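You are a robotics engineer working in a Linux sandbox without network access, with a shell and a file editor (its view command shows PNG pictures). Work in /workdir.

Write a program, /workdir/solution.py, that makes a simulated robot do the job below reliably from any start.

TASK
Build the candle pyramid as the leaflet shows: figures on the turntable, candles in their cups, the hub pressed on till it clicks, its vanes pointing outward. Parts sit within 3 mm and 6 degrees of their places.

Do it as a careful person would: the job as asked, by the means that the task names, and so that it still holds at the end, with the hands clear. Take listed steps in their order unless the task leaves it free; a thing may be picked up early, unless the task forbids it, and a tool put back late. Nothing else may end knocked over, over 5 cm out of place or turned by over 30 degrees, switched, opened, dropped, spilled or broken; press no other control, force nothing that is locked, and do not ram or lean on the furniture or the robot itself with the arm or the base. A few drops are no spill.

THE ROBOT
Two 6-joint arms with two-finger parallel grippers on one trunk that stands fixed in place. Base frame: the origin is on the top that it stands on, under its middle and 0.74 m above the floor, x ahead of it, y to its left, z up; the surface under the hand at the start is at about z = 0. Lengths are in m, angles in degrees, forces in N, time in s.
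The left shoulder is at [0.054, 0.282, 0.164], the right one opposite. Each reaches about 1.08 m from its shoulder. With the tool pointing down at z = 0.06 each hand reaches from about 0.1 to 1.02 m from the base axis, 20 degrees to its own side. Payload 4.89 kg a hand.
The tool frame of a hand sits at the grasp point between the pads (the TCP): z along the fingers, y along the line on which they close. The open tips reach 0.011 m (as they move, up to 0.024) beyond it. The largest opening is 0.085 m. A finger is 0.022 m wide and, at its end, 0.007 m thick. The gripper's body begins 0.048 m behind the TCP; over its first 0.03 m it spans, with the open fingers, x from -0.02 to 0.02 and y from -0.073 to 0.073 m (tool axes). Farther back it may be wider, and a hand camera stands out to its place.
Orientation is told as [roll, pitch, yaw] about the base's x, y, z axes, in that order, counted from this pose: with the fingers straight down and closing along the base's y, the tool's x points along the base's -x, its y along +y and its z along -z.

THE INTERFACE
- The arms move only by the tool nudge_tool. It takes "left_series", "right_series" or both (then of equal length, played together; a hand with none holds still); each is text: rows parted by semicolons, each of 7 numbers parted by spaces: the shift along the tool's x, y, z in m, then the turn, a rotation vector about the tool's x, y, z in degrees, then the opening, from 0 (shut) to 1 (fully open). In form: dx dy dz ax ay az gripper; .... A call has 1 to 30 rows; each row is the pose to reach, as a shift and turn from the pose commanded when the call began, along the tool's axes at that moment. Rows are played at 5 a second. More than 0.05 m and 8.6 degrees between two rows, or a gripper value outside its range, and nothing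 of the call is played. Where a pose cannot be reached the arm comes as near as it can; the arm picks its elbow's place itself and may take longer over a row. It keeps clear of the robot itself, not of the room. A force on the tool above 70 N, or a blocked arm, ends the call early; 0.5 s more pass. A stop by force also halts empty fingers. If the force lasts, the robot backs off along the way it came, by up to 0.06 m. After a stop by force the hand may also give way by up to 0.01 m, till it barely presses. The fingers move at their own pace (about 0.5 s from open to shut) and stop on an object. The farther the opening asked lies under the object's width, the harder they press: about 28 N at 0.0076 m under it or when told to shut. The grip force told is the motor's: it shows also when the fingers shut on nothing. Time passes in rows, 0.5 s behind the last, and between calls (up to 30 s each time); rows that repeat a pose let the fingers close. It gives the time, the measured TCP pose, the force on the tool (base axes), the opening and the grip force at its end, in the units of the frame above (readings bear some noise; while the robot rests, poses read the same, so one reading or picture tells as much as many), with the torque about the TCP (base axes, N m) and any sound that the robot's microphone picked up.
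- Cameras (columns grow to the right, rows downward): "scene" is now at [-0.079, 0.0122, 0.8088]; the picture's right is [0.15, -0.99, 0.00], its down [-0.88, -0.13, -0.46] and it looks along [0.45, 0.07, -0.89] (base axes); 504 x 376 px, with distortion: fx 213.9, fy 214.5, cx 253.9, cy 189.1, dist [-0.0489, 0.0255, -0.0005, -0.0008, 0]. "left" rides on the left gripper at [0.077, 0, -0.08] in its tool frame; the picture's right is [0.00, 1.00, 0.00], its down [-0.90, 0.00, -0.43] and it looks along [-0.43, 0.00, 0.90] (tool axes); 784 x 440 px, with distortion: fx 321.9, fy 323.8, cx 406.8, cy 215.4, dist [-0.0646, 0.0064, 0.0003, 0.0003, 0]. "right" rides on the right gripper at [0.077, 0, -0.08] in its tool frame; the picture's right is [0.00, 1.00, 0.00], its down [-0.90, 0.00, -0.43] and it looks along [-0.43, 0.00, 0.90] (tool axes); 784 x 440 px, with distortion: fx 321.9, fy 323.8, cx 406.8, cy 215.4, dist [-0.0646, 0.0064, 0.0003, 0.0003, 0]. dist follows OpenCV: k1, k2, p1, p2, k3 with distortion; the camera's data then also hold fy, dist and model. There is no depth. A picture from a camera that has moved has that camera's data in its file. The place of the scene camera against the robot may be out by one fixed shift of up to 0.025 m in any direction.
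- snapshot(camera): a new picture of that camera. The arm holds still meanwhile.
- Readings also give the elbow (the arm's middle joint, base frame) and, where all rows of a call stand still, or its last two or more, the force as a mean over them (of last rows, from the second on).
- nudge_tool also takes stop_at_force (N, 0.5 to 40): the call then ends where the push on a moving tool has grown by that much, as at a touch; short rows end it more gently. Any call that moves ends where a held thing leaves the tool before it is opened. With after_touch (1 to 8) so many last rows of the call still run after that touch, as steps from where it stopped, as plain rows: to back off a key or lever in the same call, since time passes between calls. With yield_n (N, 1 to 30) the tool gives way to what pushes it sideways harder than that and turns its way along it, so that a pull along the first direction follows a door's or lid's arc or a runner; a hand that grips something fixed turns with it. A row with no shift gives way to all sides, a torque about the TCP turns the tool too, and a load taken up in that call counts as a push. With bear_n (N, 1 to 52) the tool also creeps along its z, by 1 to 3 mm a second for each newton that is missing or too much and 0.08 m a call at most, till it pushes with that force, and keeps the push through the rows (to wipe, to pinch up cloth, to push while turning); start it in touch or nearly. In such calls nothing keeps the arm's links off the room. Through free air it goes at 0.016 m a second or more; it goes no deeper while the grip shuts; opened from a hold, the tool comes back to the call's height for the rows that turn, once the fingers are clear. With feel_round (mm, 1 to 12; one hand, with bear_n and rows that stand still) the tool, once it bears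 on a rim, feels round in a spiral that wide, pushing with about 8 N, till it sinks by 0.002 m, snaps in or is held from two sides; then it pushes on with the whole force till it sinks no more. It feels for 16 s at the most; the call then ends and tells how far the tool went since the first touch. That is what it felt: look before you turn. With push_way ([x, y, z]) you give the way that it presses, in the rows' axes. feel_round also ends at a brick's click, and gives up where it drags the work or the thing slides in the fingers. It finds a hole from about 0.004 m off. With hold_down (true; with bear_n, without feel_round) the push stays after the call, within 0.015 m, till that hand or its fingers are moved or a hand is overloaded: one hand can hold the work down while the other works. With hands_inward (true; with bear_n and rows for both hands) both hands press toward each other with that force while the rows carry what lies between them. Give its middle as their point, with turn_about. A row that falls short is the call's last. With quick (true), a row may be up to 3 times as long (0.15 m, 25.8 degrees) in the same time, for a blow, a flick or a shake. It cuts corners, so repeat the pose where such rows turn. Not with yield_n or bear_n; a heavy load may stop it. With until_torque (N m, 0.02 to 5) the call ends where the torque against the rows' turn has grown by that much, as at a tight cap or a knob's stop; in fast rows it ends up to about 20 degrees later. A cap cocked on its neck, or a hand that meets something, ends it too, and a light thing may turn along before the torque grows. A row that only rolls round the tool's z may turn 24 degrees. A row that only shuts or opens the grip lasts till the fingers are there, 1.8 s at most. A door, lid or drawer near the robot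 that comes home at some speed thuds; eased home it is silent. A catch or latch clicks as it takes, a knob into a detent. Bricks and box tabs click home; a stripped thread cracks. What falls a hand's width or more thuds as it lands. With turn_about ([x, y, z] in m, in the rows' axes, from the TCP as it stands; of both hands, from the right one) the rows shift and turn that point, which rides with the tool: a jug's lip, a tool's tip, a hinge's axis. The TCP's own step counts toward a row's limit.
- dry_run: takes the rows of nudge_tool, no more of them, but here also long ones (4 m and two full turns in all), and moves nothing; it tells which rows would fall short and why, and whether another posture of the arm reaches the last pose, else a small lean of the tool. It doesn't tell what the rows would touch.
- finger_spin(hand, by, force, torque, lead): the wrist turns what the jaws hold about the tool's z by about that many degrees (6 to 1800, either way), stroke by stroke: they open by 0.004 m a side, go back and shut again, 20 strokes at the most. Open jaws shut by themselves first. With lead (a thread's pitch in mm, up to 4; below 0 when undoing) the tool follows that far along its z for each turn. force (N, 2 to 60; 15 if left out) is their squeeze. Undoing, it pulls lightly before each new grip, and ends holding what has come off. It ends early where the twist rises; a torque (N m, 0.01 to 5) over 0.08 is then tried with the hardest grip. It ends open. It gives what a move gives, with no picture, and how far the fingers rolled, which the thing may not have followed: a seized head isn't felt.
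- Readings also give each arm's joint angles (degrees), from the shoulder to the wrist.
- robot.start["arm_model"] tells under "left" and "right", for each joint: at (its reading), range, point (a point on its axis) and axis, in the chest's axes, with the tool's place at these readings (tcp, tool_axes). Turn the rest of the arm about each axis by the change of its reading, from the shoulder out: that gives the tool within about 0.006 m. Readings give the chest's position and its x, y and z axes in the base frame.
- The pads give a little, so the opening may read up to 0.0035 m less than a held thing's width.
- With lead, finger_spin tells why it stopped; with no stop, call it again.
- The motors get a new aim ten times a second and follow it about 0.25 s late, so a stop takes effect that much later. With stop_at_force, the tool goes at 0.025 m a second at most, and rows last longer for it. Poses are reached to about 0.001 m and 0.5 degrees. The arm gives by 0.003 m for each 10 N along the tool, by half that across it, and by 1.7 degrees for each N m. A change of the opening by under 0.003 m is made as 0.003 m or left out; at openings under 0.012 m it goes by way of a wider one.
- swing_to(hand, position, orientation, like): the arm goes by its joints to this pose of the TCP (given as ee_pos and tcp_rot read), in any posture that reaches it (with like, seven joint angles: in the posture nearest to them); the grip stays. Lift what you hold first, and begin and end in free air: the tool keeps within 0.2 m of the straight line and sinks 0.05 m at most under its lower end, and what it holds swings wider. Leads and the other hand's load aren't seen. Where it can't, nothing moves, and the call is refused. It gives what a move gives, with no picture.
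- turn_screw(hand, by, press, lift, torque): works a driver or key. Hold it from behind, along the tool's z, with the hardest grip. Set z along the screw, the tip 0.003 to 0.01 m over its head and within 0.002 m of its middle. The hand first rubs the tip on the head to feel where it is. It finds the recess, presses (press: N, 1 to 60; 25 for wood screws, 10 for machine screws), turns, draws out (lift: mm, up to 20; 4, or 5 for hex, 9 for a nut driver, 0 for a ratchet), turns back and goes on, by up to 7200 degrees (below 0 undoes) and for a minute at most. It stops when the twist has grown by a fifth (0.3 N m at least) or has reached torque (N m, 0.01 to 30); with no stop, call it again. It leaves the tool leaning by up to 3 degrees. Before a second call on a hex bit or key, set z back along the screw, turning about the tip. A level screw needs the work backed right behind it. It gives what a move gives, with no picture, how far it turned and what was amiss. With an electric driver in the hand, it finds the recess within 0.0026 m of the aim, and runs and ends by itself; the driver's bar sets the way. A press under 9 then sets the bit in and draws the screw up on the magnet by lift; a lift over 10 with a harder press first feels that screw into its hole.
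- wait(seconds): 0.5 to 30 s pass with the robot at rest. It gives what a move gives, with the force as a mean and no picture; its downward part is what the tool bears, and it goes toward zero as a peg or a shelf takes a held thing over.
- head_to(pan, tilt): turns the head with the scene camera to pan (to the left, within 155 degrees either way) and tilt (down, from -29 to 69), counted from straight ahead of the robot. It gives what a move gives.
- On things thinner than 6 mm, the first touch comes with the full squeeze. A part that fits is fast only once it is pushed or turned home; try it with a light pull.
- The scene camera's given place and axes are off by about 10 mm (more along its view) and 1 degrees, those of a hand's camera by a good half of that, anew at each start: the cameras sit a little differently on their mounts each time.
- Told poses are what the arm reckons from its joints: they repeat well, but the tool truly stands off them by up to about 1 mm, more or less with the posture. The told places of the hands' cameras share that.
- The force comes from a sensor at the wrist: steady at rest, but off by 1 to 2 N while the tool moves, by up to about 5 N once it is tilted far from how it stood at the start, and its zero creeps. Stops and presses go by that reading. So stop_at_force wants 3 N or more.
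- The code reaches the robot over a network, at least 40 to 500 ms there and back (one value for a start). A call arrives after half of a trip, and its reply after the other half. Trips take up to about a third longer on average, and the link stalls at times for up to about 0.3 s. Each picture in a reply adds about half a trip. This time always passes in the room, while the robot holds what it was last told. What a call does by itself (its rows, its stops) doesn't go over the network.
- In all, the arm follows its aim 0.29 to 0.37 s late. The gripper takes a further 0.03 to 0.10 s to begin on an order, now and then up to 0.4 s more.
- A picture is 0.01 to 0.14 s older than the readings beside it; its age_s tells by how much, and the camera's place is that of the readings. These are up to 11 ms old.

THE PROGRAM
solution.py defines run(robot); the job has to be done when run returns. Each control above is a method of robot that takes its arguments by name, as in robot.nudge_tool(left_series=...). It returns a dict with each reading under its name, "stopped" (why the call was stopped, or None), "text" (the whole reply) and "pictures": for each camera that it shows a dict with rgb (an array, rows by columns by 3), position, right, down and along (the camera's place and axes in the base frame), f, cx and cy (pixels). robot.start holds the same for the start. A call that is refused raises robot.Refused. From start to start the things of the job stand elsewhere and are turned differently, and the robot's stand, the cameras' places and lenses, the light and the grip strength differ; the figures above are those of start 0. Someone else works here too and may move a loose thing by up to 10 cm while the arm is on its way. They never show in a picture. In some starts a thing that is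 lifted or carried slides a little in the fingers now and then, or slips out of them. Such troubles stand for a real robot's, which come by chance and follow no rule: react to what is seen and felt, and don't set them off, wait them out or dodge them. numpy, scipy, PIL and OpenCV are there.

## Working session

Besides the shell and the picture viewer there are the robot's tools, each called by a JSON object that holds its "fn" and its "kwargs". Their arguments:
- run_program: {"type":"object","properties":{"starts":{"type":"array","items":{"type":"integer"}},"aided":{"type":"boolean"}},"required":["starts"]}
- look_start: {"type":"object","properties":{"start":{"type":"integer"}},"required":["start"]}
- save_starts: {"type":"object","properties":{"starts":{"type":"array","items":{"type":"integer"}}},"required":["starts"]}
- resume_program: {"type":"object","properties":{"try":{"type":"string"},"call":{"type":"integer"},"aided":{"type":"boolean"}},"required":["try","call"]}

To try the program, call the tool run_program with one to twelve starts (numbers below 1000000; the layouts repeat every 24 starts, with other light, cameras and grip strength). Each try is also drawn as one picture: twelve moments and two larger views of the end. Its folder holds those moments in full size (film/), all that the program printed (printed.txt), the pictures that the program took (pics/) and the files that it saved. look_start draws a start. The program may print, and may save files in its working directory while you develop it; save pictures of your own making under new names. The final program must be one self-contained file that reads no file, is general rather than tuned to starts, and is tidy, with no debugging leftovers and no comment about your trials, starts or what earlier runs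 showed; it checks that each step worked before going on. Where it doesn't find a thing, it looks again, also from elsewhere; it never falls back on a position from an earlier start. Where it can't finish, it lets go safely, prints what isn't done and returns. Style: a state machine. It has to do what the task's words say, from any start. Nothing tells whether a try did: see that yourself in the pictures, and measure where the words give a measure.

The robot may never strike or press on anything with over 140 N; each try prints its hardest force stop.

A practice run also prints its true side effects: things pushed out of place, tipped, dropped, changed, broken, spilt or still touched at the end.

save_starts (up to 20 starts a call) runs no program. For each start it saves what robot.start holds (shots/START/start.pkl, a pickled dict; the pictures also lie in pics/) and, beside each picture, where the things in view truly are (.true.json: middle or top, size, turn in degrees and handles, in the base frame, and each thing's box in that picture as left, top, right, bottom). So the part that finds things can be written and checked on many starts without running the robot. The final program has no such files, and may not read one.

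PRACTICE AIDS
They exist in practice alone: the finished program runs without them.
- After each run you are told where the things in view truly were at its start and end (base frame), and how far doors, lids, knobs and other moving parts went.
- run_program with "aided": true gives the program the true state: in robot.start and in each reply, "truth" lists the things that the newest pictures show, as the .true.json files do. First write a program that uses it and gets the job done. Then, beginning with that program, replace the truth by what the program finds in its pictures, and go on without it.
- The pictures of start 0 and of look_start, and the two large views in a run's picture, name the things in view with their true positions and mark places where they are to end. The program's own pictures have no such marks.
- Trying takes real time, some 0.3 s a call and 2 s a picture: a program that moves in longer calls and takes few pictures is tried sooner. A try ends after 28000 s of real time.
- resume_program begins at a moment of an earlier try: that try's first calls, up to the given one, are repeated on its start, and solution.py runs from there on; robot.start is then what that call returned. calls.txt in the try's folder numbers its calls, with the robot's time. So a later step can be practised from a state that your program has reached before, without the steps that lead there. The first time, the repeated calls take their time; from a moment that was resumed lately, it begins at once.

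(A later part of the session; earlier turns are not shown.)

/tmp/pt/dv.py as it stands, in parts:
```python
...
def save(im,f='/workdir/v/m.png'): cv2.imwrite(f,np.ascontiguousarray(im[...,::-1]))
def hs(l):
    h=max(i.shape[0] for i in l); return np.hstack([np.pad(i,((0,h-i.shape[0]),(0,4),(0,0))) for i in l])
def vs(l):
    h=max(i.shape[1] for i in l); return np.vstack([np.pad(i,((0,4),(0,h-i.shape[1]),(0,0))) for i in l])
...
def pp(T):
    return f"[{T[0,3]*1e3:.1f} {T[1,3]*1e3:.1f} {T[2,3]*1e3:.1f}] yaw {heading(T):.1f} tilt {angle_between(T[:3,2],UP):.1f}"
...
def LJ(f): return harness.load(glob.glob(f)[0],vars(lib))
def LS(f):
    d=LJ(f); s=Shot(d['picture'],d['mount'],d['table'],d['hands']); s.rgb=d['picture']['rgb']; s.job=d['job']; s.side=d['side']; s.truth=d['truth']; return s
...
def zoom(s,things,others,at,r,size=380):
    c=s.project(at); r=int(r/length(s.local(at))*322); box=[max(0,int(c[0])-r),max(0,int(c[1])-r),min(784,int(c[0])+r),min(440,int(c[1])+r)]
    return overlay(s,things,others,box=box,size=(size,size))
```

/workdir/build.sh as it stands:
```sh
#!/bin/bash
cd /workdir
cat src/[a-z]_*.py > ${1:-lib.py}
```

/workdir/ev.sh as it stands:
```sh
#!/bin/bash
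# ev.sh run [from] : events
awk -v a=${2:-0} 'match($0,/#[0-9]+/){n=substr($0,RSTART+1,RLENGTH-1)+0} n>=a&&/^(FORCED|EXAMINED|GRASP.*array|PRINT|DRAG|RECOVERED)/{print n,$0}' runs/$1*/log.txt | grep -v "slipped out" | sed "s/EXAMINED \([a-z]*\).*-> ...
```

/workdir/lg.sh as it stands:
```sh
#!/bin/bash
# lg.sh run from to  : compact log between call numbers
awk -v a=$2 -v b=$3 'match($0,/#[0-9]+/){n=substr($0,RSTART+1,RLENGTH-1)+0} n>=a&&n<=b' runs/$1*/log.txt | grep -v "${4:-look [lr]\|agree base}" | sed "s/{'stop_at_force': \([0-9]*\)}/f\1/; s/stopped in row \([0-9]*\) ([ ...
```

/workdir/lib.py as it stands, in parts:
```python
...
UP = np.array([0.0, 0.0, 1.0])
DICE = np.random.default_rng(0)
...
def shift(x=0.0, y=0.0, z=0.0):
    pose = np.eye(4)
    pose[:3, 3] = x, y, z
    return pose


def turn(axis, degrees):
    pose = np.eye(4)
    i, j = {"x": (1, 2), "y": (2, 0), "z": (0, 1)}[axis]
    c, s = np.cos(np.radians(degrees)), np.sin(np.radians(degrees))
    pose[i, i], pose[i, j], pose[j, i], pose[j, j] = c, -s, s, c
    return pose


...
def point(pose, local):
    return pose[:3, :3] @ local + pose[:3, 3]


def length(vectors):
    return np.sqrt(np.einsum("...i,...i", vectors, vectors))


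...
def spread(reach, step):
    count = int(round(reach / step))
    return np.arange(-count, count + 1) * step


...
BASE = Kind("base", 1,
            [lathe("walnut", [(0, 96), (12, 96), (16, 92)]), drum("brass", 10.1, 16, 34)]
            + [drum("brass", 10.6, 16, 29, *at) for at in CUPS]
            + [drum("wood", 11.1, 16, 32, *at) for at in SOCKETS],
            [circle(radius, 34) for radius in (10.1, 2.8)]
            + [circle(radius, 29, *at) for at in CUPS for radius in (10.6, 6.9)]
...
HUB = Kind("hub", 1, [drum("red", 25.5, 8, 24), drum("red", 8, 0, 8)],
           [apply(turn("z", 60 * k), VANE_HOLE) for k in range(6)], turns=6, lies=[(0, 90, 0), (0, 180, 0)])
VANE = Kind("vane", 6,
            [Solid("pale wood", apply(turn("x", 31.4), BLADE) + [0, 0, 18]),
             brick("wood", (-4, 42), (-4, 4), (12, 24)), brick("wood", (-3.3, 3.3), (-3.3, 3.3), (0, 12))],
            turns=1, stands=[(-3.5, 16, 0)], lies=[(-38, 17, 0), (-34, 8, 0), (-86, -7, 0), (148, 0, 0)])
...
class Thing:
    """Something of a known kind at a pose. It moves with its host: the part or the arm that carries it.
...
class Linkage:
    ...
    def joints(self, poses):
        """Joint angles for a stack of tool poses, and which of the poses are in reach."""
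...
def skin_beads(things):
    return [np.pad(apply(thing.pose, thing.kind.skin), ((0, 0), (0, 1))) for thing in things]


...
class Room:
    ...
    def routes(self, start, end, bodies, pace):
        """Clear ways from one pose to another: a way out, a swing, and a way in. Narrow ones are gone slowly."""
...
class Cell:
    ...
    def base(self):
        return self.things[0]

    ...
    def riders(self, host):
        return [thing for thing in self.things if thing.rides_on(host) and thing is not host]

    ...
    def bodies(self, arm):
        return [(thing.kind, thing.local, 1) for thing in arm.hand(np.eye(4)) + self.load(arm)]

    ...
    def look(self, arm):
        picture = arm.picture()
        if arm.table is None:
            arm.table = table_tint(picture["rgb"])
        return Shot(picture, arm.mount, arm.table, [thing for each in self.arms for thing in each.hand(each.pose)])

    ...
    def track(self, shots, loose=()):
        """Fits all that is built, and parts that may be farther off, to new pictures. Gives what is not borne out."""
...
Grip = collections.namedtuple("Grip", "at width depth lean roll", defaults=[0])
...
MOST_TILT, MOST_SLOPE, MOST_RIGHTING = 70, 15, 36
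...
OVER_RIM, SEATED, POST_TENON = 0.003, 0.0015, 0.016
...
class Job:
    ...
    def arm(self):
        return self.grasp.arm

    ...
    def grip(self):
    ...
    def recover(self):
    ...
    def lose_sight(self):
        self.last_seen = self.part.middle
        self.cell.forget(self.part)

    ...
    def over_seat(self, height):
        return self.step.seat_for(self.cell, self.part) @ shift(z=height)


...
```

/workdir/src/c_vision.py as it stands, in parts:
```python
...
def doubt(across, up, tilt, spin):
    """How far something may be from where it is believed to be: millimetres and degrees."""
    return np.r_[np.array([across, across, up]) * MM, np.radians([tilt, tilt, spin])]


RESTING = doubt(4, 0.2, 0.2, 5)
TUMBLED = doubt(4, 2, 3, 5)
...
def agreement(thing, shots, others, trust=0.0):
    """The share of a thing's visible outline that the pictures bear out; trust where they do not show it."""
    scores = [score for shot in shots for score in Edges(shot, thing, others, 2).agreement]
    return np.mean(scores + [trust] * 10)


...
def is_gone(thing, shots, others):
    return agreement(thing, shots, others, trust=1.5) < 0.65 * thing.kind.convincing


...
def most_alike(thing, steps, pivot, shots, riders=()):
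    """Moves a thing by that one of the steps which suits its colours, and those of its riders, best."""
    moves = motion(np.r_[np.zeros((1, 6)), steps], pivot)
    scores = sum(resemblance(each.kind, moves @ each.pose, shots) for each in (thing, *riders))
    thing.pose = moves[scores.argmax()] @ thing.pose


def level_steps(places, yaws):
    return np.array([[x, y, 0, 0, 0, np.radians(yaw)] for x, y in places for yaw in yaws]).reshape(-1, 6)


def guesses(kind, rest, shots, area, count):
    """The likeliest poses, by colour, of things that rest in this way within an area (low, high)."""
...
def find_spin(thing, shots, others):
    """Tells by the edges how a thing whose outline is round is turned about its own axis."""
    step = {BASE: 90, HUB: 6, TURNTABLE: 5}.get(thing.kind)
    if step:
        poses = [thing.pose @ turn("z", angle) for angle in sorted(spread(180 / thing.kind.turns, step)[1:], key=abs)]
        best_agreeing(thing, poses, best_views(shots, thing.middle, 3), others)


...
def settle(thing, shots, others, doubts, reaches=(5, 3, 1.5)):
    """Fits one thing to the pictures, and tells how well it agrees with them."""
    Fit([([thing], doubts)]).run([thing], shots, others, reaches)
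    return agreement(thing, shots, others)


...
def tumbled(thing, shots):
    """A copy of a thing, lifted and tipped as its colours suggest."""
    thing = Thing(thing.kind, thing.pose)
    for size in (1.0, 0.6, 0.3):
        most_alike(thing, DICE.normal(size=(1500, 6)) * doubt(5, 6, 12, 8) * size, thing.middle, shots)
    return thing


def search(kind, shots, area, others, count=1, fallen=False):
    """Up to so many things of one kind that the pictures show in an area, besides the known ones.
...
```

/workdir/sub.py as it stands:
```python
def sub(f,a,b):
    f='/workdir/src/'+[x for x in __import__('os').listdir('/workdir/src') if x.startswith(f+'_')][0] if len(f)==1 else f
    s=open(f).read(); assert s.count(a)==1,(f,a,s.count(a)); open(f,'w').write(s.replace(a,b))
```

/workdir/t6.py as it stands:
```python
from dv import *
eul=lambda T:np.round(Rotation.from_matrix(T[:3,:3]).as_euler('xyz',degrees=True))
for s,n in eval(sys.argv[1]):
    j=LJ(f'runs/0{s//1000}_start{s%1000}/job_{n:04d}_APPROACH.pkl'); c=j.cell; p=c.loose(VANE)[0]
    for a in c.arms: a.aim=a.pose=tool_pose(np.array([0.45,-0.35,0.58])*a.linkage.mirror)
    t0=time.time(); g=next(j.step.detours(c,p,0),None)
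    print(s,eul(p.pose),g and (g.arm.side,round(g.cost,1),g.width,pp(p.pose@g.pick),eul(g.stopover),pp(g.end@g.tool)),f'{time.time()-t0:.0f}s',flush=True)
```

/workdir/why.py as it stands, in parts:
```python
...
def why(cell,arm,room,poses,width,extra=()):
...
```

```bash
cd /workdir; export OMP_NUM_THREADS=1; ./lg.sh 037_start155 428 440 "agree" | cut -c1-110; cat > t2.py <<'E'
from dv import *
import why
F=[f for f in sorted(glob.glob(f'runs/037_start155/shot_*.pkl')) if 425<int(f[-8:-4])<440]
for f in F: print(f[-8:-4],[t['mid'] if 'mid' in t else list(t.values())[1] for t in LJ(f)['truth'] if t['name']=='pyramid base'])
d0,d1=LJ(F[-2]),LJ(F[-1]); c=d0['job'].cell; i=d1['side']=='left'; a=c.arms[i]; T=d1['job'].cell.arms[i].pose
room=c.room(a); room.without=None; r=next(room.routes(a.aim,T,c.bodies(a),.04)); print([t.kind.name for t in c.things])
for k,p in enumerate(r):
    if k%2: print(k+1,pp(p),np.degrees(a.linkage.joints(p[None])[0][0]).round(),why.f(why.why(c,a,room,[p],a.width)))
E
python t2.py
```

```text
#428 l 14r  t875.2 [0.4344, 0.134, 0.303] F [0.9, -0.6, 0.9] w 0.0851   
#429 look l [434.4 133.2 302.8] yaw 44.9 tilt 165.1 off aim [-0.2 -0.9 -0.5]
CHOOSE #429 hub real 1038 cpu 113
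SEEK #429 hub real 1038 cpu 113
#431 l 22r  t882.6 [0.3472, 0.038, 0.2572] F [0.2, -0.4, 1.6] w 0.0851   
#432 look l [347.0 37.3 256.9] yaw 180.0 tilt 159.8 off aim [-0.1  1.2  0.1]
#434 l 18r  t887.7 [0.3625, 0.1096, 0.2448] F [0.2, -1.1, 1.1] w 0.0851   
#435 look l [362.7 109.2 244.4] yaw 70.0 tilt 179.6 off aim [-0.6 -0.2 -0.5]
#437 l 30r  t902.3 [0.3557, -0.0164, 0.2509] F [0.8, -0.4, 1.8] w 0.0851  {'heard': 'thud'} 
#438 l 3r  t903.8 [0.3558, -0.0161, 0.2511] F [1.0, -0.4, 1.9] w 0.0851   
#439 look l [355.8 -16.7 250.8] yaw -70.1 tilt 175.1 off aim [-0.1  0.1  0. ]
0426 [[0.337, 0.037, 0.017]]
0429 [[0.337, 0.037, 0.017]]
0432 [[0.337, 0.037, 0.017]]
0435 [[0.337, 0.037, 0.017]]
0439 [[0.396, -0.013, 0.017]]
['base', 'turntable', 'leaflet', 'candle', 'candle', 'candle', 'candle', 'post', 'post', 'vane', 'vane', 'vane', 'vane', 'vane', 'vane', 'crossbar', 'fir', 'snowman', 'long rack', 'long rack', 'long rack', 'long rack', 'long rack', 'long rack', 'vane rack', 'vane rack', 'vane rack', 'vane rack', 'vane rack', 'vane rack', 'block']
2 [363.6 101.5 245.5] yaw 84.7 tilt 179.4 [ 29.  -9. 113. 105.  90. -67.] 60
4 [364.2 93.4 246.3] yaw 99.3 tilt 179.1 [ 29.  -8. 112. 105.  90. -51.] 60
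6 [364.6 85.4 247.0] yaw 114.0 tilt 178.8 [ 30.  -7. 112. 106.  90. -36.] 60
8 [364.8 77.2 247.6] yaw 128.6 tilt 178.5 [ 31.  -6. 111. 106.  89. -20.] 60
10 [364.9 69.0 248.2] yaw 143.3 tilt 178.2 [ 32.  -6. 110. 106.  89.  -5.] 60
12 [364.8 60.7 248.8] yaw 158.0 tilt 177.9 [ 33.  -5. 110. 107.  89.  11.] 60
14 [364.5 52.3 249.2] yaw 172.6 tilt 177.6 [ 33.  -4. 109. 107.  89.  26.] 60
16 [364.1 43.8 249.6] yaw -172.7 tilt 177.3 [ 34.  -3. 108. 107.  89.  42.] 60
18 [363.4 35.3 250.0] yaw -158.1 tilt 177.0 [ 35.  -3. 108. 108.  88.  57.] 60
20 [362.6 26.8 250.3] yaw -143.4 tilt 176.7 [ 36.  -2. 107. 108.  88.  72.] 60
22 [361.6 18.2 250.5] yaw -128.8 tilt 176.4 [ 37.  -1. 106. 108.  88.  88.] 60
24 [360.5 9.5 250.7] yaw -114.2 tilt 176.0 [ 37.  -1. 106. 109.  88. 103.] 60
26 [359.1 0.8 250.8] yaw -99.5 tilt 175.7 [ 38.   0. 105. 109.  88. 119.] 60
28 [357.5 -8.0 250.8] yaw -84.8 tilt 175.4 [ 39.   1. 104. 109.  88. 134.] 60
30 [355.8 -16.7 250.8] yaw -70.1 tilt 175.1 [ 40.   2. 104. 110.  87. 150.] 60
```

```bash
cd /workdir; export OMP_NUM_THREADS=1; cat > e.py <<'E'
from sub import sub
sub('h','''        self.most_righting = MOST_RIGHTING / (3 if grip.roll and not roughly else 1)
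''','''        self.most_righting = (ROUGH_RIGHTING if roughly else MOST_RIGHTING) - 24 * bool(grip.roll)
''')
sub('h','MOST_TILT, MOST_SLOPE, MOST_RIGHTING = 70, 15, 36','MOST_TILT, MOST_SLOPE, MOST_RIGHTING, ROUGH_RIGHTING = 70, 15, 36, 55')
sub('h','''    VANE: [Grip((18, 0, 18), 8, 4, 0), Grip((8, 0, 19), 8, 4, 0),
           Grip((18, 0, 18), 12, 4, 0, 90), Grip((18, 0, 18), 15, 4, 0, -129)],
''','''    VANE: [Grip((18, 0, 18), 8, 4, 0), Grip((8, 0, 19), 8, 4, 0), Grip((18, 0, 18), 12, 4, 0, 90)],
''')
sub('h',', (173, 0)]',']')
sub('h','''point(pose, self.centre)) @ pose
''','''point(pose, self.centre) - 0.006 * UP) @ pose
''')
sub('e','(0.022, 0.01), 0.008','(0.022, 0.01, 0.044), 0.008')
sub('j','if not 0.5 * self.grasp.width < arm.width','if not 0.6 * self.grasp.width < arm.width')
E
python e.py; ./build.sh; sed -i 's/g.width,pp/g.width,g.opening,pp/' t6.py; python t6.py '((34113,164),(34114,277),(37156,596))' & python t6.py '((36115,368),(36116,418),(37156,764))'; wait; ./ev.sh 037_start148 690 | head -14 | sed 's/PRINT SWEEP: the [a-z]* had.*/SWEEP/; s/ yaw [-0-9.]*//; s/\.[0-9] / /g'
```

```text
36115 [131.  -1.  -3.] ('right', np.float64(13.0), 0.008, 0.03, '[311.6 -426.7 27.9] yaw -3.4 tilt 173.2', array([131.,  -1., -90.]), '[354.3 -401.7 33.9] yaw -95.7 tilt 130.7') 54s
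34113 [129.  -1. 133.] ('right', np.float64(18.0), 0.008, 0.052, '[240.4 -11.1 26.0] yaw 133.9 tilt 126.7', array([-15.,  60., -90.]), '[575.5 -392.2 90.1] yaw 119.7 tilt 113.1') 61s
36116 [131.  -0.  -1.] ('right', np.float64(17.3), 0.008, 0.052, '[343.4 -90.5 25.8] yaw -1.1 tilt 126.9', array([-15.,  60.,  90.]), '[404.5 -132.8 98.7] yaw -60.3 tilt 113.1') 44s
34114 [130.  -0.  43.] ('right', np.float64(14.0), 0.008, 0.052, '[543.9 -464.0 25.8] yaw 43.1 tilt 126.8', array([-15.,  60., -90.]), '[575.5 -392.0 90.0] yaw 119.7 tilt 113.1') 46s
37156 [-4. 15.  1.] ('right', np.float64(1.1), 0.008, 0.03, '[266.6 -271.7 50.3] yaw -178.2 tilt 171.3', array([-34.,  25.,  -0.]), '[297.9 -416.9 64.8] yaw -175.6 tilt 143.1') 18s
37156 [-4. 15.  1.] ('right', np.float64(1.2), 0.008, 0.03, '[266.6 -271.7 50.3] yaw -178.2 tilt 171.3', array([-34.,  25.,  90.]), '[566.9 -452.1 64.8] yaw -85.6 tilt 143.1') 18s
767 FORCED DROP vane 91 -259 69 tilt 15.5
769 PRINT CARRY: the right arm was held up: forced drop
806 EX vane 76 -224 28.9-92, 6, -15.
819 GRASP left cost 21 w 0.015 pick 148 -315 48 tilt 119 stopover 0.43, 0.48, -34, 25, -9
855 EX vane 458 486 1 -33, 8, -111.
862 SWEEP
899 EX vane 99 -183 22.5-42, 18, -0.
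943 FORCED DROP vane 462 485 209 tilt 17.3
945 PRINT CARRY: the left arm was held up: forced drop
981 EX vane 531 512 19.2131, 0, -68.
989 SWEEP
1024 EX vane 504 497 19.8131, 0, -7.
1032 SWEEP
1067 EX vane 551 479 20.0131, 0, -6.
```

```bash
cd /workdir; export OMP_NUM_THREADS=1; cat > e.py <<'E'
from sub import sub
sub('h','(-15, 80)]','(-15, 80), (180, 0)]')
sub('h','''            centred = shift(*-point(rest, kind.middle)[:2]) @ rest
''','''            centred = turn("z", DICE.uniform(0, 360)) @ shift(*-point(rest, kind.middle)[:2]) @ rest
''')
sub('g','''        """For each arm, the place on its side of the table that is farthest from everything."""
        taken = cKDTree(np.concatenate(skin_beads(thing for thing in self.things if thing is not without))[:, :2])
        grid = np.mgrid[0.24:0.59:0.02, -0.43:0.0:0.02].reshape(2, -1).T
        return [spots[taken.query(spots)[0].argmax()] for spots in (grid * arm.linkage.mirror[:2] for arm in self.arms)]
''','''        """For each arm, the place on its side of the table that is farthest from things and walls."""
        taken = cKDTree(np.concatenate(skin_beads(thing for thing in self.things if thing is not without))[:, :2])
        for arm in self.arms:
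            spots = np.mgrid[0.24:0.59:0.02, -0.43:0.0:0.02].reshape(2, -1).T * arm.linkage.mirror[:2]
            yield spots[np.minimum(taken.query(spots)[0], 0.6 * (self.area[1] - spots).min(1)).argmax()]
''')
sub('j','''                print(f"The {self.part.kind.name} has slipped out.")
                self.lose_sight()
''','''                print(f"The {self.part.kind.name} has slipped out.")
                self.lose_sight()
                if length((self.over_seat(0.0) - self.part.pose)[:2, 3]) < 0.02:
                    cell.things.append(Thing(self.part.kind, self.over_seat(SEATED)))
''')
sub('j','''    def recover(self):
''','''    def recover(self):
        """A part that slips out over its seat is supposed to be there until the next look."""
''')
E
python e.py; ./build.sh; grep -n "^def search" -A32 src/c_vision.py; grep -n "^def guesses" -A28 src/c_vision.py; cat > t2.py <<'E'
from dv import *
R='runs/037_start155/'
def shots(a,b): return [LS(f) for f in sorted(glob.glob(R+'shot_*.pkl')) if a<int(f[-8:-4])<=b]
S=shots(409,429); j=S[-1].job; c=j.cell; h=Thing(HUB,j.over_seat(SEATED)); c.things.append(h)
print(len(S),c.track(S,[h]),pp(h.pose),agreement(h,S,c.things,trust=1.5),is_gone(h,S,c.things),[list(t.values())[1] for t in S[-1].truth if 'hub' in t['name']])
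I=[zoom(s,[h],c.things,h.middle,.05,250) for s in S]
S=shots(459,476); c=S[-1].job.cell; print(len(S),agreement(c.base,S,c.things))
for t in guesses(BASE,shift(),S,c.area,4): print(pp(t.pose))
T=Thing(BASE,shift(.386,0)@turn('z',-73)); print(settle(T,S,[],RESTING),pp(T.pose),search(BASE,S,c.area,[]))
save(vs([hs(I),hs([zoom(s,[T],[],T.middle,.13,250) for s in S])]))
E
python t2.py
```

```text
425:def search(kind, shots, area, others, count=1, fallen=False):
426-    """Up to so many things of one kind that the pictures show in an area, besides the known ones.
427-
428-    A fallen thing may lie on its side, on top of something or against it.
429-    """
430-    found, rests, doubts = [], kind.stands, RESTING
431-    if fallen:
432-        rests, doubts = [each for rest in kind.stands + kind.lies for each in raised(rest, 0.0, 0.02)], TUMBLED
433-    reaches = [reach for reach in (20, 13, 9) if reach < 170 * kind.radius] + [6, 4, 3]
434-    for toned_down, spare in ((True, 2), (False, 2), (True, 8), (False, 16))[:3 if fallen else 4]:
435-        fresh = [shot.without(others + found, kind) for shot in shots] if toned_down else shots
436-        things = [thing for rest in rests for thing in guesses(kind, rest, fresh, area, kind.count + spare)]
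437-        things += [tumbled(thing, fresh) for thing in things if fallen]
438-        scores = [settle(thing, shots, others + found, doubts, reaches) for thing in things]
439-        for score, thing in sorted(zip(scores, things), key=lambda find: -find[0] - (fallen and is_borne(find[1], others))):
440-            if score > 0.6 * kind.convincing and not any(overlap(thing, other) for other in others + found):
441-                find_spin(thing, shots, others)
442-                if settle(thing, shots, others + found, doubts, (2, 1.5)) > kind.convincing:
443-                    found.append(thing)
444-                if len(found) == count:
445-                    return found
446-    return found
447-
448-
449-def calibrate(views, area):
450-    """The base, and how each camera truly sits, from pictures of the base: a list for each camera."""
451-    edges = []
452-    for shot in sum(views, []):
453-        for base in guesses(BASE, shift(), [shot], area, 1):
454-            settle(base, [shot], [], doubt(10, 15, 1.5, 10), (6, 4, 3))
455-            find_spin(base, [shot], [])
456-            if settle(base, [shot], [], doubt(10, 15, 1.5, 10)) > 0.65:
457-                edges.append(Edges(shot, base, [], 2))
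320:def guesses(kind, rest, shots, area, count):
321-    """The likeliest poses, by colour, of things that rest in this way within an area (low, high)."""
322-    key = kind.solids[0]
323-    middle = point(rest, key.middle)
324-    width = min(cv2.minAreaRect(apply(rest, key.corners)[:, :2].astype(np.float32))[1])
325-    step = np.clip(width / 5, 0.003, 0.012)
326-    grid = np.stack(np.meshgrid(*map(np.arange, *area, (step, step)), middle[2]), -1, dtype=np.float32)[:, :, 0]
327-    like, shown = np.array([shot.glance(key.colour, grid) for shot in shots]).swapaxes(0, 1)
328-    evidence = cv2.blur((like * shown).sum(0) / (shown.sum(0) + 0.2), (int(0.5 * width / step) | 1,) * 2).ravel()
329-    upright = abs(rest[2, 2]) > 0.999
330-    period = 360 if not upright else 360 / kind.turns if kind.turns and kind is not SNOWMAN else 1
331-    swing = np.clip(np.degrees(1.5 * step / length((apply(rest, kind.corners) - middle)[:, :2]).max()), 6, 15)
332-    yaws = np.arange(0, period, swing)
333-    places = grid.reshape(-1, 3)[np.argsort(-evidence)[:min(60000 // len(yaws), np.sum(evidence > 0.35))]] - middle
334-    poses = np.tile(motion(level_steps([(0, 0)], yaws), middle) @ rest, (len(places), 1, 1))
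335-    poses[:, :3, 3] += np.repeat(places, len(yaws), 0)
336-    scores = resemblance(kind, poses, shots) if len(poses) else np.zeros(1)
337-    for _ in range(count):
338-        if scores.max() < 0.1:
339-            return
340-        thing = Thing(kind, poses[scores.argmax()])
341-        scores[length(apply(poses, key.middle[None])[:, 0] - point(thing.pose, key.middle)) < max(width, 0.02)] = 0
342-        finer = level_steps(itertools.product(spread(step, step / 3), repeat=2), spread(swing, swing / 3))
343-        most_alike(thing, finer, point(thing.pose, key.middle), shots)
344-        yield thing
345-
346-
347-def best_views(shots, place, count):
348-    """So many of the pictures: those that show a place from nearest by."""
4 [] [336.7 35.3 204.7] yaw -141.9 tilt 2.4 0.23986268000112543 True []
4 0.10703533398929148
0.5703266334108907 [385.3 -0.8 0.0] yaw -72.9 tilt 0.1 []
```

View /workdir/v/m.png

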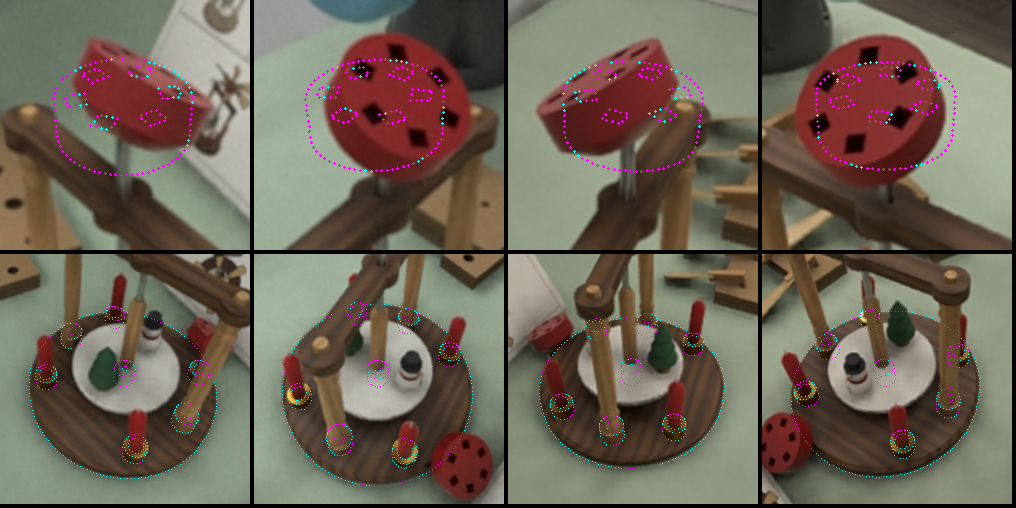

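```bash
cd /workdir; export OMP_NUM_THREADS=1; grep -n "^def most_alike" -A7 src/c_vision.py; grep -n "^def tumbled" -A10 src/c_vision.py
cat > t2.py <<'E'
from dv import *
R='runs/037_start155/'
def shots(a,b): return [LS(f) for f in sorted(glob.glob(R+'shot_*.pkl')) if a<int(f[-8:-4])<=b]
S=shots(409,429); j=S[-1].job; c=j.cell
for up in (0,.012):
    h=Thing(HUB,j.over_seat(up))
    for k in range(2):
        h=tumbled(h,S); a=settle(h,S,c.things,doubt(4,4,8,5),(9,6,4,3)); find_spin(h,S,c.things); print(pp(h.pose),round(a,2),round(settle(h,S,c.things,TUMBLED),2))
S=shots(459,476); c=S[-1].job.cell; base=c.base
for reach, angle in ((0.1, 30), (0.01, 6)):
    steps = level_steps(itertools.product(spread(reach, reach / 10), repeat=2), spread(angle, angle / 6))
    most_alike(base, steps, base.middle, S, c.riders(base)); print(pp(base.pose))
print([t.kind.name for t in c.track(S)],pp(base.pose))
E
python t2.py
```

```text
309:def most_alike(thing, steps, pivot, shots, riders=()):
310-    """Moves a thing by that one of the steps which suits its colours, and those of its riders, best."""
311-    moves = motion(np.r_[np.zeros((1, 6)), steps], pivot)
312-    scores = sum(resemblance(each.kind, moves @ each.pose, shots) for each in (thing, *riders))
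313-    thing.pose = moves[scores.argmax()] @ thing.pose
314-
315-
316-def level_steps(places, yaws):
417:def tumbled(thing, shots):
418-    """A copy of a thing, lifted and tipped as its colours suggest."""
419-    thing = Thing(thing.kind, thing.pose)
420-    for size in (1.0, 0.6, 0.3):
421-        most_alike(thing, DICE.normal(size=(1500, 6)) * doubt(5, 6, 12, 8) * size, thing.middle, shots)
422-    return thing
423-
424-
425-def search(kind, shots, area, others, count=1, fallen=False):
426-    """Up to so many things of one kind that the pictures show in an area, besides the known ones.
427-
[337.5 36.2 212.5] yaw -143.2 tilt 32.0 0.71 0.87
[337.5 36.2 212.5] yaw -141.2 tilt 31.8 0.57 0.86
[344.6 42.1 217.6] yaw -132.6 tilt 31.6 0.28 0.33
[337.6 36.3 212.5] yaw -141.6 tilt 31.7 0.69 0.86
[386.8 -3.9 -0.1] yaw 108.2 tilt 0.0
[385.8 0.1 -0.1] yaw 106.2 tilt 0.0
[] [385.5 -0.7 -0.1] yaw 107.2 tilt 0.0
```

```bash
cd /workdir; ls; wc -l src/*; cat src/g_cell.py
```

```text
__pycache__
build.sh
cal0.npy
cal0.py
conv.py
dev.sh
devlib.py
drop.off
dv.py
e.py
ev.sh
exp1.txt
final_031.py
final_035.py
gs.py
harness.py
inv.py
kin.py
lg.sh
lib.py
mont.py
pics
pk.py
plan_test.py
pm.py
pt.sh
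runs
scen.off
scen.py
shapefit.py
shots
sk.py
sl.py
slide_test.py
solution.py
src
src_028
src_031
src_035
st.py
st.sh
start0
sub.py
t.py
t2.py
t3.py
t4.py
t5.py
t6.py
t7.py
t8.py
t9.py
tips.py
top.py
v
vis0.py
vw
why.py
  134 src/a_geometry.py
  212 src/b_shapes.py
  487 src/c_vision.py
   89 src/d_kinematics.py
   93 src/e_arm.py
  138 src/f_room.py
  285 src/g_cell.py
  201 src/h_steps.py
  340 src/j_job.py
 1979 total
# ---------------------------------------------------------------- the work cell

SURE_TABLE = np.array([[-0.06, -0.55], [0.7, 0.53]])
PARTS = (TURNTABLE, HUB, CANDLE, POST, VANE, CROSSBAR, FIR, SNOWMAN)
SPINNING = (TURNTABLE, HUB)
HOLDERS = {LONG_RACK: (CANDLE, POST), VANE_RACK: (VANE,), BLOCK: (TURNTABLE,)}
CAMERA_PLAY = doubt(1, 1, 0.15, 0.15)
PEG_PLAY = doubt(0.1, 0.3, 0.05, 0.01)
PLAY = {BASE: doubt(1, 0.05, 0.01, 0.5), TURNTABLE: doubt(0.1, 0.3, 0.05, 5), CROSSBAR: doubt(0.3, 0.3, 0.1, 0.3),
        HUB: doubt(0.3, 0.5, 0.5, 2), VANE: doubt(0.3, 0.3, 1, 1)}
BASE_VIEWS = ((0.42, 100, 0), (0.38, 170, 5), (0.4, 80, -15), (0.38, -20, 20))


def is_in_holder(thing):
    return thing.pose[2, 3] > 0.004 and angle_between(thing.pose[:3, 2], UP) < 25


class Cell:
    """Both arms and what is known of the table; moves the arms about and takes pictures."""

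    def __init__(self, robot):
        self.arms = [Arm(robot, "right"), Arm(robot, "left")]
        self.things = []
        self.area, self.floor = SURE_TABLE, TALLEST_THING

    def other(self, arm):
        return self.arms[arm is self.arms[0]]

    def all(self, kind):
        return [thing for thing in self.things if thing.kind is kind]

    @property
    def base(self):
        return self.things[0]

    def loose(self, kind):
        return [thing for thing in self.all(kind) if not thing.host]

    def is_over_base(self, thing):
        return length((thing.pose - self.base.pose)[:2, 3]) < 0.09

    def riders(self, host):
        return [thing for thing in self.things if thing.rides_on(host) and thing is not host]

    def load(self, arm):
        return [thing for thing in self.things if thing.host is arm]

    def bodies(self, arm):
        return [(thing.kind, thing.local, 1) for thing in arm.hand(np.eye(4)) + self.load(arm)]

    def forget(self, lost):
        self.things = [thing for thing in self.things if not thing.rides_on(lost)]

    def room(self, arm, without=None, other_poses=()):
        other = self.other(arm)
        things = [thing for thing in self.things if thing.host is not arm and thing is not without]
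        things += [Thing(MAST, shift())] + [Thing(PROP, leaflet.pose) for leaflet in self.all(LEAFLET)]
        beads = [some + [0, 0, 0, SELF_MARGIN] for some in arm_beads(other, [other.pose, *other_poses])]
        slabs = [thing for thing in things if thing.kind in (BASE, *HOLDERS)]
        return Room(arm, np.concatenate(skin_beads(things) + beads), self.floor, slabs, self.area)

    def rooms(self, without=None):
        return {arm: self.room(arm, without) for arm in self.arms}

    def free_spots(self, without):
        """For each arm, the place on its side of the table that is farthest from things and walls."""
        taken = cKDTree(np.concatenate(skin_beads(thing for thing in self.things if thing is not without))[:, :2])
        for arm in self.arms:
            spots = np.mgrid[0.24:0.59:0.02, -0.43:0.0:0.02].reshape(2, -1).T * arm.linkage.mirror[:2]
            yield spots[np.minimum(taken.query(spots)[0], 0.6 * (self.area[1] - spots).min(1)).argmax()]

    def travel(self, arm, goals, least=ENOUGH, onward=lambda goal: []):
        """Takes an arm to the first of the goals that it can get to and go on from. Tells whether there was one."""
        room, bodies = self.room(arm), self.bodies(arm)
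        free = (goal for goal in goals if room.clearance([goal], bodies, least) >= least)
        for goal in itertools.islice(free, 10):
            for route in itertools.islice(room.routes(arm.aim, goal, bodies, 0.025 if self.load(arm) else 0.04), 3):
                if arm.can_play(route + onward(goal)):
                    if not arm.play(route):
                        raise Setback(f"the {arm.side} arm was held up: {arm.reply['stopped']}")
                    return True
        return False

    def withdraw(self, arm):
        """Draws a hand gently out of a tight place: straight up with a load, else along its fingers."""
        if not self.load(arm) and not arm.opening:
            arm.open_to(arm.width + RELEASE_SPARE)
        if self.room(arm).clearance([arm.aim], self.bodies(arm), ENOUGH) < ENOUGH:
            arm.slide(*(raised if self.load(arm) else backed_off)(arm.aim, STANDOFF))

    def rise(self, arm):
        """Takes an arm straight up, as far as it goes toward its resting height."""
        self.travel(arm, [shift(z=height - arm.pose[2, 3]) @ arm.pose for height in (0.6, 0.52, 0.44)], TIGHT)

    def park(self, arm):
        goals = [tool_pose(np.array([x, y, z]) * arm.linkage.mirror)
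                 for z in (0.58, 0.45) for x, y in ((0.45, -0.35), (0.48, -0.24), (0.55, -0.15), (0.58, -0.48))]
        if min(length(goal[:3, 3] - arm.pose[:3, 3]) for goal in goals[:2]) > 0.02 and not self.travel(arm, goals):
            self.rise(arm)

    def park_both(self):
        """Takes both arms out of the way; one of them may first have to let the other pass."""
        for arm in self.arms * 2:
            self.park(arm)

    def look(self, arm):
        picture = arm.picture()
        if arm.table is None:
            arm.table = table_tint(picture["rgb"])
        return Shot(picture, arm.mount, arm.table, [thing for each in self.arms for thing in each.hand(each.pose)])

    def view(self, arm, target, distance, yaw, pitch):
        """A list of one picture of a place from about this distance and side, or of none."""
        changes = sorted(itertools.product((1.0, 1.2, 1.45), spread(160, 20), spread(45, 15)),
                         key=lambda change: np.abs(change) @ [5, 1 / 40, 1 / 15])
        yaw *= arm.linkage.mirror[1]
        goals = (viewing_pose(target, distance * farther, yaw + aside, pitch + lean) for farther, aside, lean in changes)
        return [self.look(arm)] if self.travel(arm, goals) else []

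    def survey(self):
        """Looks the table over with each camera, calibrates them on the base and notes what stands where."""
        views, self.things = [], []
        for arm in self.arms:
            arm.mount = np.eye(4)
            arm.play(straight(arm.aim, shift(z=max(0.0, self.floor + 0.08 - arm.aim[2, 3])) @ arm.aim, 0.04))
        for arm in self.arms:
            self.rise(self.other(arm))
            if self.all(TURNTABLE) or views:
                self.park(self.other(arm))
            shots = []
            for x, y, yaw, pitch in ((0.36, -0.1, 0, 22), (0.36, -0.36, 0, 22), (0.22, 0.15, 75, 0)):
                shots += self.view(arm, np.array([x, y, 0.0]) * arm.linkage.mirror, 0.5, yaw, pitch)
            for base in self.all(BASE) or guesses(BASE, shift(), shots, self.area, 1):
                for side in BASE_VIEWS:
                    shots += self.view(arm, base.middle, *side)
            views.append(shots)
            base = calibrate(views, self.area)
            if base is None:
                raise Setback("the base is not seen well enough")
            self.things = [base] + search(TURNTABLE, sum(views, []), self.area, [base])
        shots = sum(views, [])
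        self.area = table_area(shots)
        for _ in range(2):
            self.take_stock((LEAFLET, *PARTS), shots, self.area)
            refine_mounts(views, self.things)
        for arm, some in zip(self.arms, views):
            arm.mount = inverse(some[0].told) @ some[0].pose
        self.seek((LEAFLET, *PARTS), self.base.middle, shots)
        self.note_holders()
        self.take_stock([BLOCK], shots, self.area)
        self.floor = 0.0

    def note_holders(self):
        """A length of rack lies under each part that stands off the table, in line with the next such part."""
        for holder, kinds in HOLDERS.items():
            places = [thing.pose[:2, 3] for thing in self.things if thing.kind in kinds and is_in_holder(thing)]
            for place in places:
                x, y = sorted(places - place, key=length)[:2][-1]
                self.things.append(Thing(holder, shift(*place) @ turn("z", np.degrees(np.arctan2(y, x)))))

    def missing(self, kinds):
        return [kind for kind in kinds if len(self.all(kind)) < kind.count]

    def around(self, place, reach):
        return np.clip(place[:2].clip(*self.area) + [[-reach], [reach]], *self.area)

    def take_stock(self, kinds, shots, area, fallen=False):
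        for kind in self.missing(kinds):
            for thing in search(kind, shots, area, self.things, kind.count - len(self.all(kind)), fallen):
                self.things += self.examine(thing) if fallen else [thing]

    def examine(self, thing):
        """Looks at a find from nearby and from all round. Gives a list of it as it truly lies, or an empty one."""
        arm = self.arm_to_look_at(thing.middle)
        shots = [shot for yaw in (0, 115, -115) for shot in self.view(arm, thing.middle, 0.25, yaw, -5)]
        area = self.around(thing.middle, 0.02 + thing.kind.radius)
        return search(thing.kind, shots, area, self.things, fallen=True) if len(shots) > 1 else [thing]

    def study_face(self, snowman):
        """Looks at the snowman from above, and then from all round, until it is plain which way he looks."""
        arm, shots = self.arm_to_look_at(snowman.middle), []
        for yaw, pitch in ((0, 20), (115, 5), (-115, 5), (0, -25), (180, -25), (90, -25), (-90, -25)):
            shots += self.view(arm, snowman.middle, 0.17, yaw, pitch)
            if len(shots) > 1:
                self.track(shots, [snowman])
                if is_gone(snowman, shots, self.things):
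                    self.forget(snowman)
                    raise Setback("the snowman is not where he was")
                if find_face(snowman, shots, self.things):
                    return True
        return False

    def seek(self, kinds, near, shots=()):
        """Looks for missing things from ever more places, beginning near one."""
        shots = list(shots)
        spots = [np.r_[self.area[0] + np.ptp(self.area, axis=0) * share, 0.0]
                 for share in itertools.product((0.27, 0.73), (0.13, 0.38, 0.62, 0.87))]
        spots = [near] * 3 + sorted(spots, key=lambda spot: length(spot - near)) * 2
        for count, spot in enumerate(spots):
            if not self.missing(kinds):
                break
            shots += self.view(self.arm_to_look_at(spot), spot, 0.36, *((0, 20), (110, 0), (-110, 5))[count % 3])
            if self.floor:
                self.take_stock(kinds, shots, self.area)
            if len(shots) > 1 and (count > 1 or not self.floor):
                self.take_stock(PARTS, best_views(shots, spot, 4), self.around(spot, 0.24), fallen=True)

    def arm_to_look_at(self, place):
        arm = self.arms[int(place[1] > 0)]
        self.make_ready_to_look(arm)
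        return arm

    def make_ready_to_look(self, arm):
        self.park(self.other(arm))
        if arm.opening < FULLY_OPEN:
            self.park(arm)
            arm.open_to(FULLY_OPEN)

    def track(self, shots, loose=()):
        """Fits all that is built, and parts that may be farther off, to new pictures. Gives what is not borne out."""
        built = [thing for thing in [self.base] + self.riders(self.base) if thing not in loose]
        fit = Fit([([shot], CAMERA_PLAY) for shot in shots] + [([thing], looseness(thing)) for thing in loose]
                  + [([thing], PLAY.get(thing.kind, PEG_PLAY)) for thing in built])
        for thing in built[1:]:
            thing.local = aligned(thing.local, thing.rest)
        before = [thing.local for thing in built]
        fit.run([*built, *loose], shots, self.things, (6, 4, 2.5, 1.5, 1.5))
        gone = [thing for thing in built if is_gone(thing, shots, self.things)]
        if gone:
            for thing, local in zip(built, before):
                thing.local = local
        return gone

    def review(self):
        """Looks at what is built from several sides. Follows the base and the turntable, and forgets what is gone."""
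        base, shots = self.base, []
        for arm in self.arms:
            if not self.load(arm):
                self.make_ready_to_look(arm)
                for yaw in (60, 135):
                    shots += self.view(arm, base.middle + 0.07 * UP, 0.36, yaw, -15)
        if is_gone(base, shots, self.things):
            for found in search(BASE, shots, self.area, []):
                base.pose = nearest_alike(BASE, found.pose, base.pose)
        for thing in self.riders(base):
            if thing.kind in SPINNING and not self.riders(thing):
                find_spin(thing, shots, self.things)
            elif any(is_gone(rider, shots, self.things) for rider in self.riders(thing)):
                most_alike(thing, level_steps([(0, 0)], range(0, 360, 2)), thing.middle, shots, self.riders(thing))
        strays = [thing for kind in PARTS for thing in self.loose(kind) if self.is_over_base(thing)]
        gone = self.track(shots, strays) + [thing for thing in strays if is_gone(thing, shots, self.things)]
        if base in gone:
            raise Setback("the base is not seen")
        for thing in gone:
            self.forget(thing)

    def watch(self, worker, part, seat, poses):
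        """Brings the other hand's camera to where it sees a part and its seat from the side, with no like part behind."""
        watcher = self.other(worker)
        skins = [np.concatenate(skin_beads(things))[:, :3]
                 for things in ([part], [thing for thing in self.things if thing is not part])]
        marks = [thinned(skin[length(skin - place) < 0.045], 0.008)
                 for skin, place in zip(skins, (part.pose[:3, 3], seat[:3, 3]))]
        screens = [thing for thing in self.things if thing.kind in (POST, LEAFLET, VANE, CANDLE) and thing is not part]
        screens += worker.hand(worker.pose)
        doubles = [thing for thing in self.all(part.kind) if thing is not part]
        target = seat[:3, 3] + 0.02 * UP

        def merit(option):
            distance, yaw, pitch = option
            eye = (viewing_pose(target, *option) @ CAMERA_IN_TOOL)[:3, 3]
            seen = np.prod([1.02 - hidden(eye, points, screens).mean() for points in marks])
            seen *= 1.02 - hidden(eye, 2 * (marks[0] - HOVER * UP) - eye, doubles).mean()
            across = abs(np.sin(np.radians(yaw - heading(worker.pose))))
            return np.sqrt(seen) * (0.3 + across) * np.sin(np.radians(25 - pitch)) / distance

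        room = self.room(watcher, other_poses=poses)
        options = list(itertools.product((0.22, 0.26, 0.31, 0.37), range(0, 360, 15), (-40, -28, -15, 0)))
        free = room.arm_gaps(np.array([viewing_pose(target, *option) for option in options])) > ENOUGH
        ranked = (viewing_pose(target, *option) for option in sorted(itertools.compress(options, free), key=merit)[::-1])
        if watcher.opening < FULLY_OPEN:
            watcher.open_to(FULLY_OPEN)
        return self.travel(watcher, (goal for goal in ranked if room.strain([goal], FULLY_OPEN) < 0.5))
```

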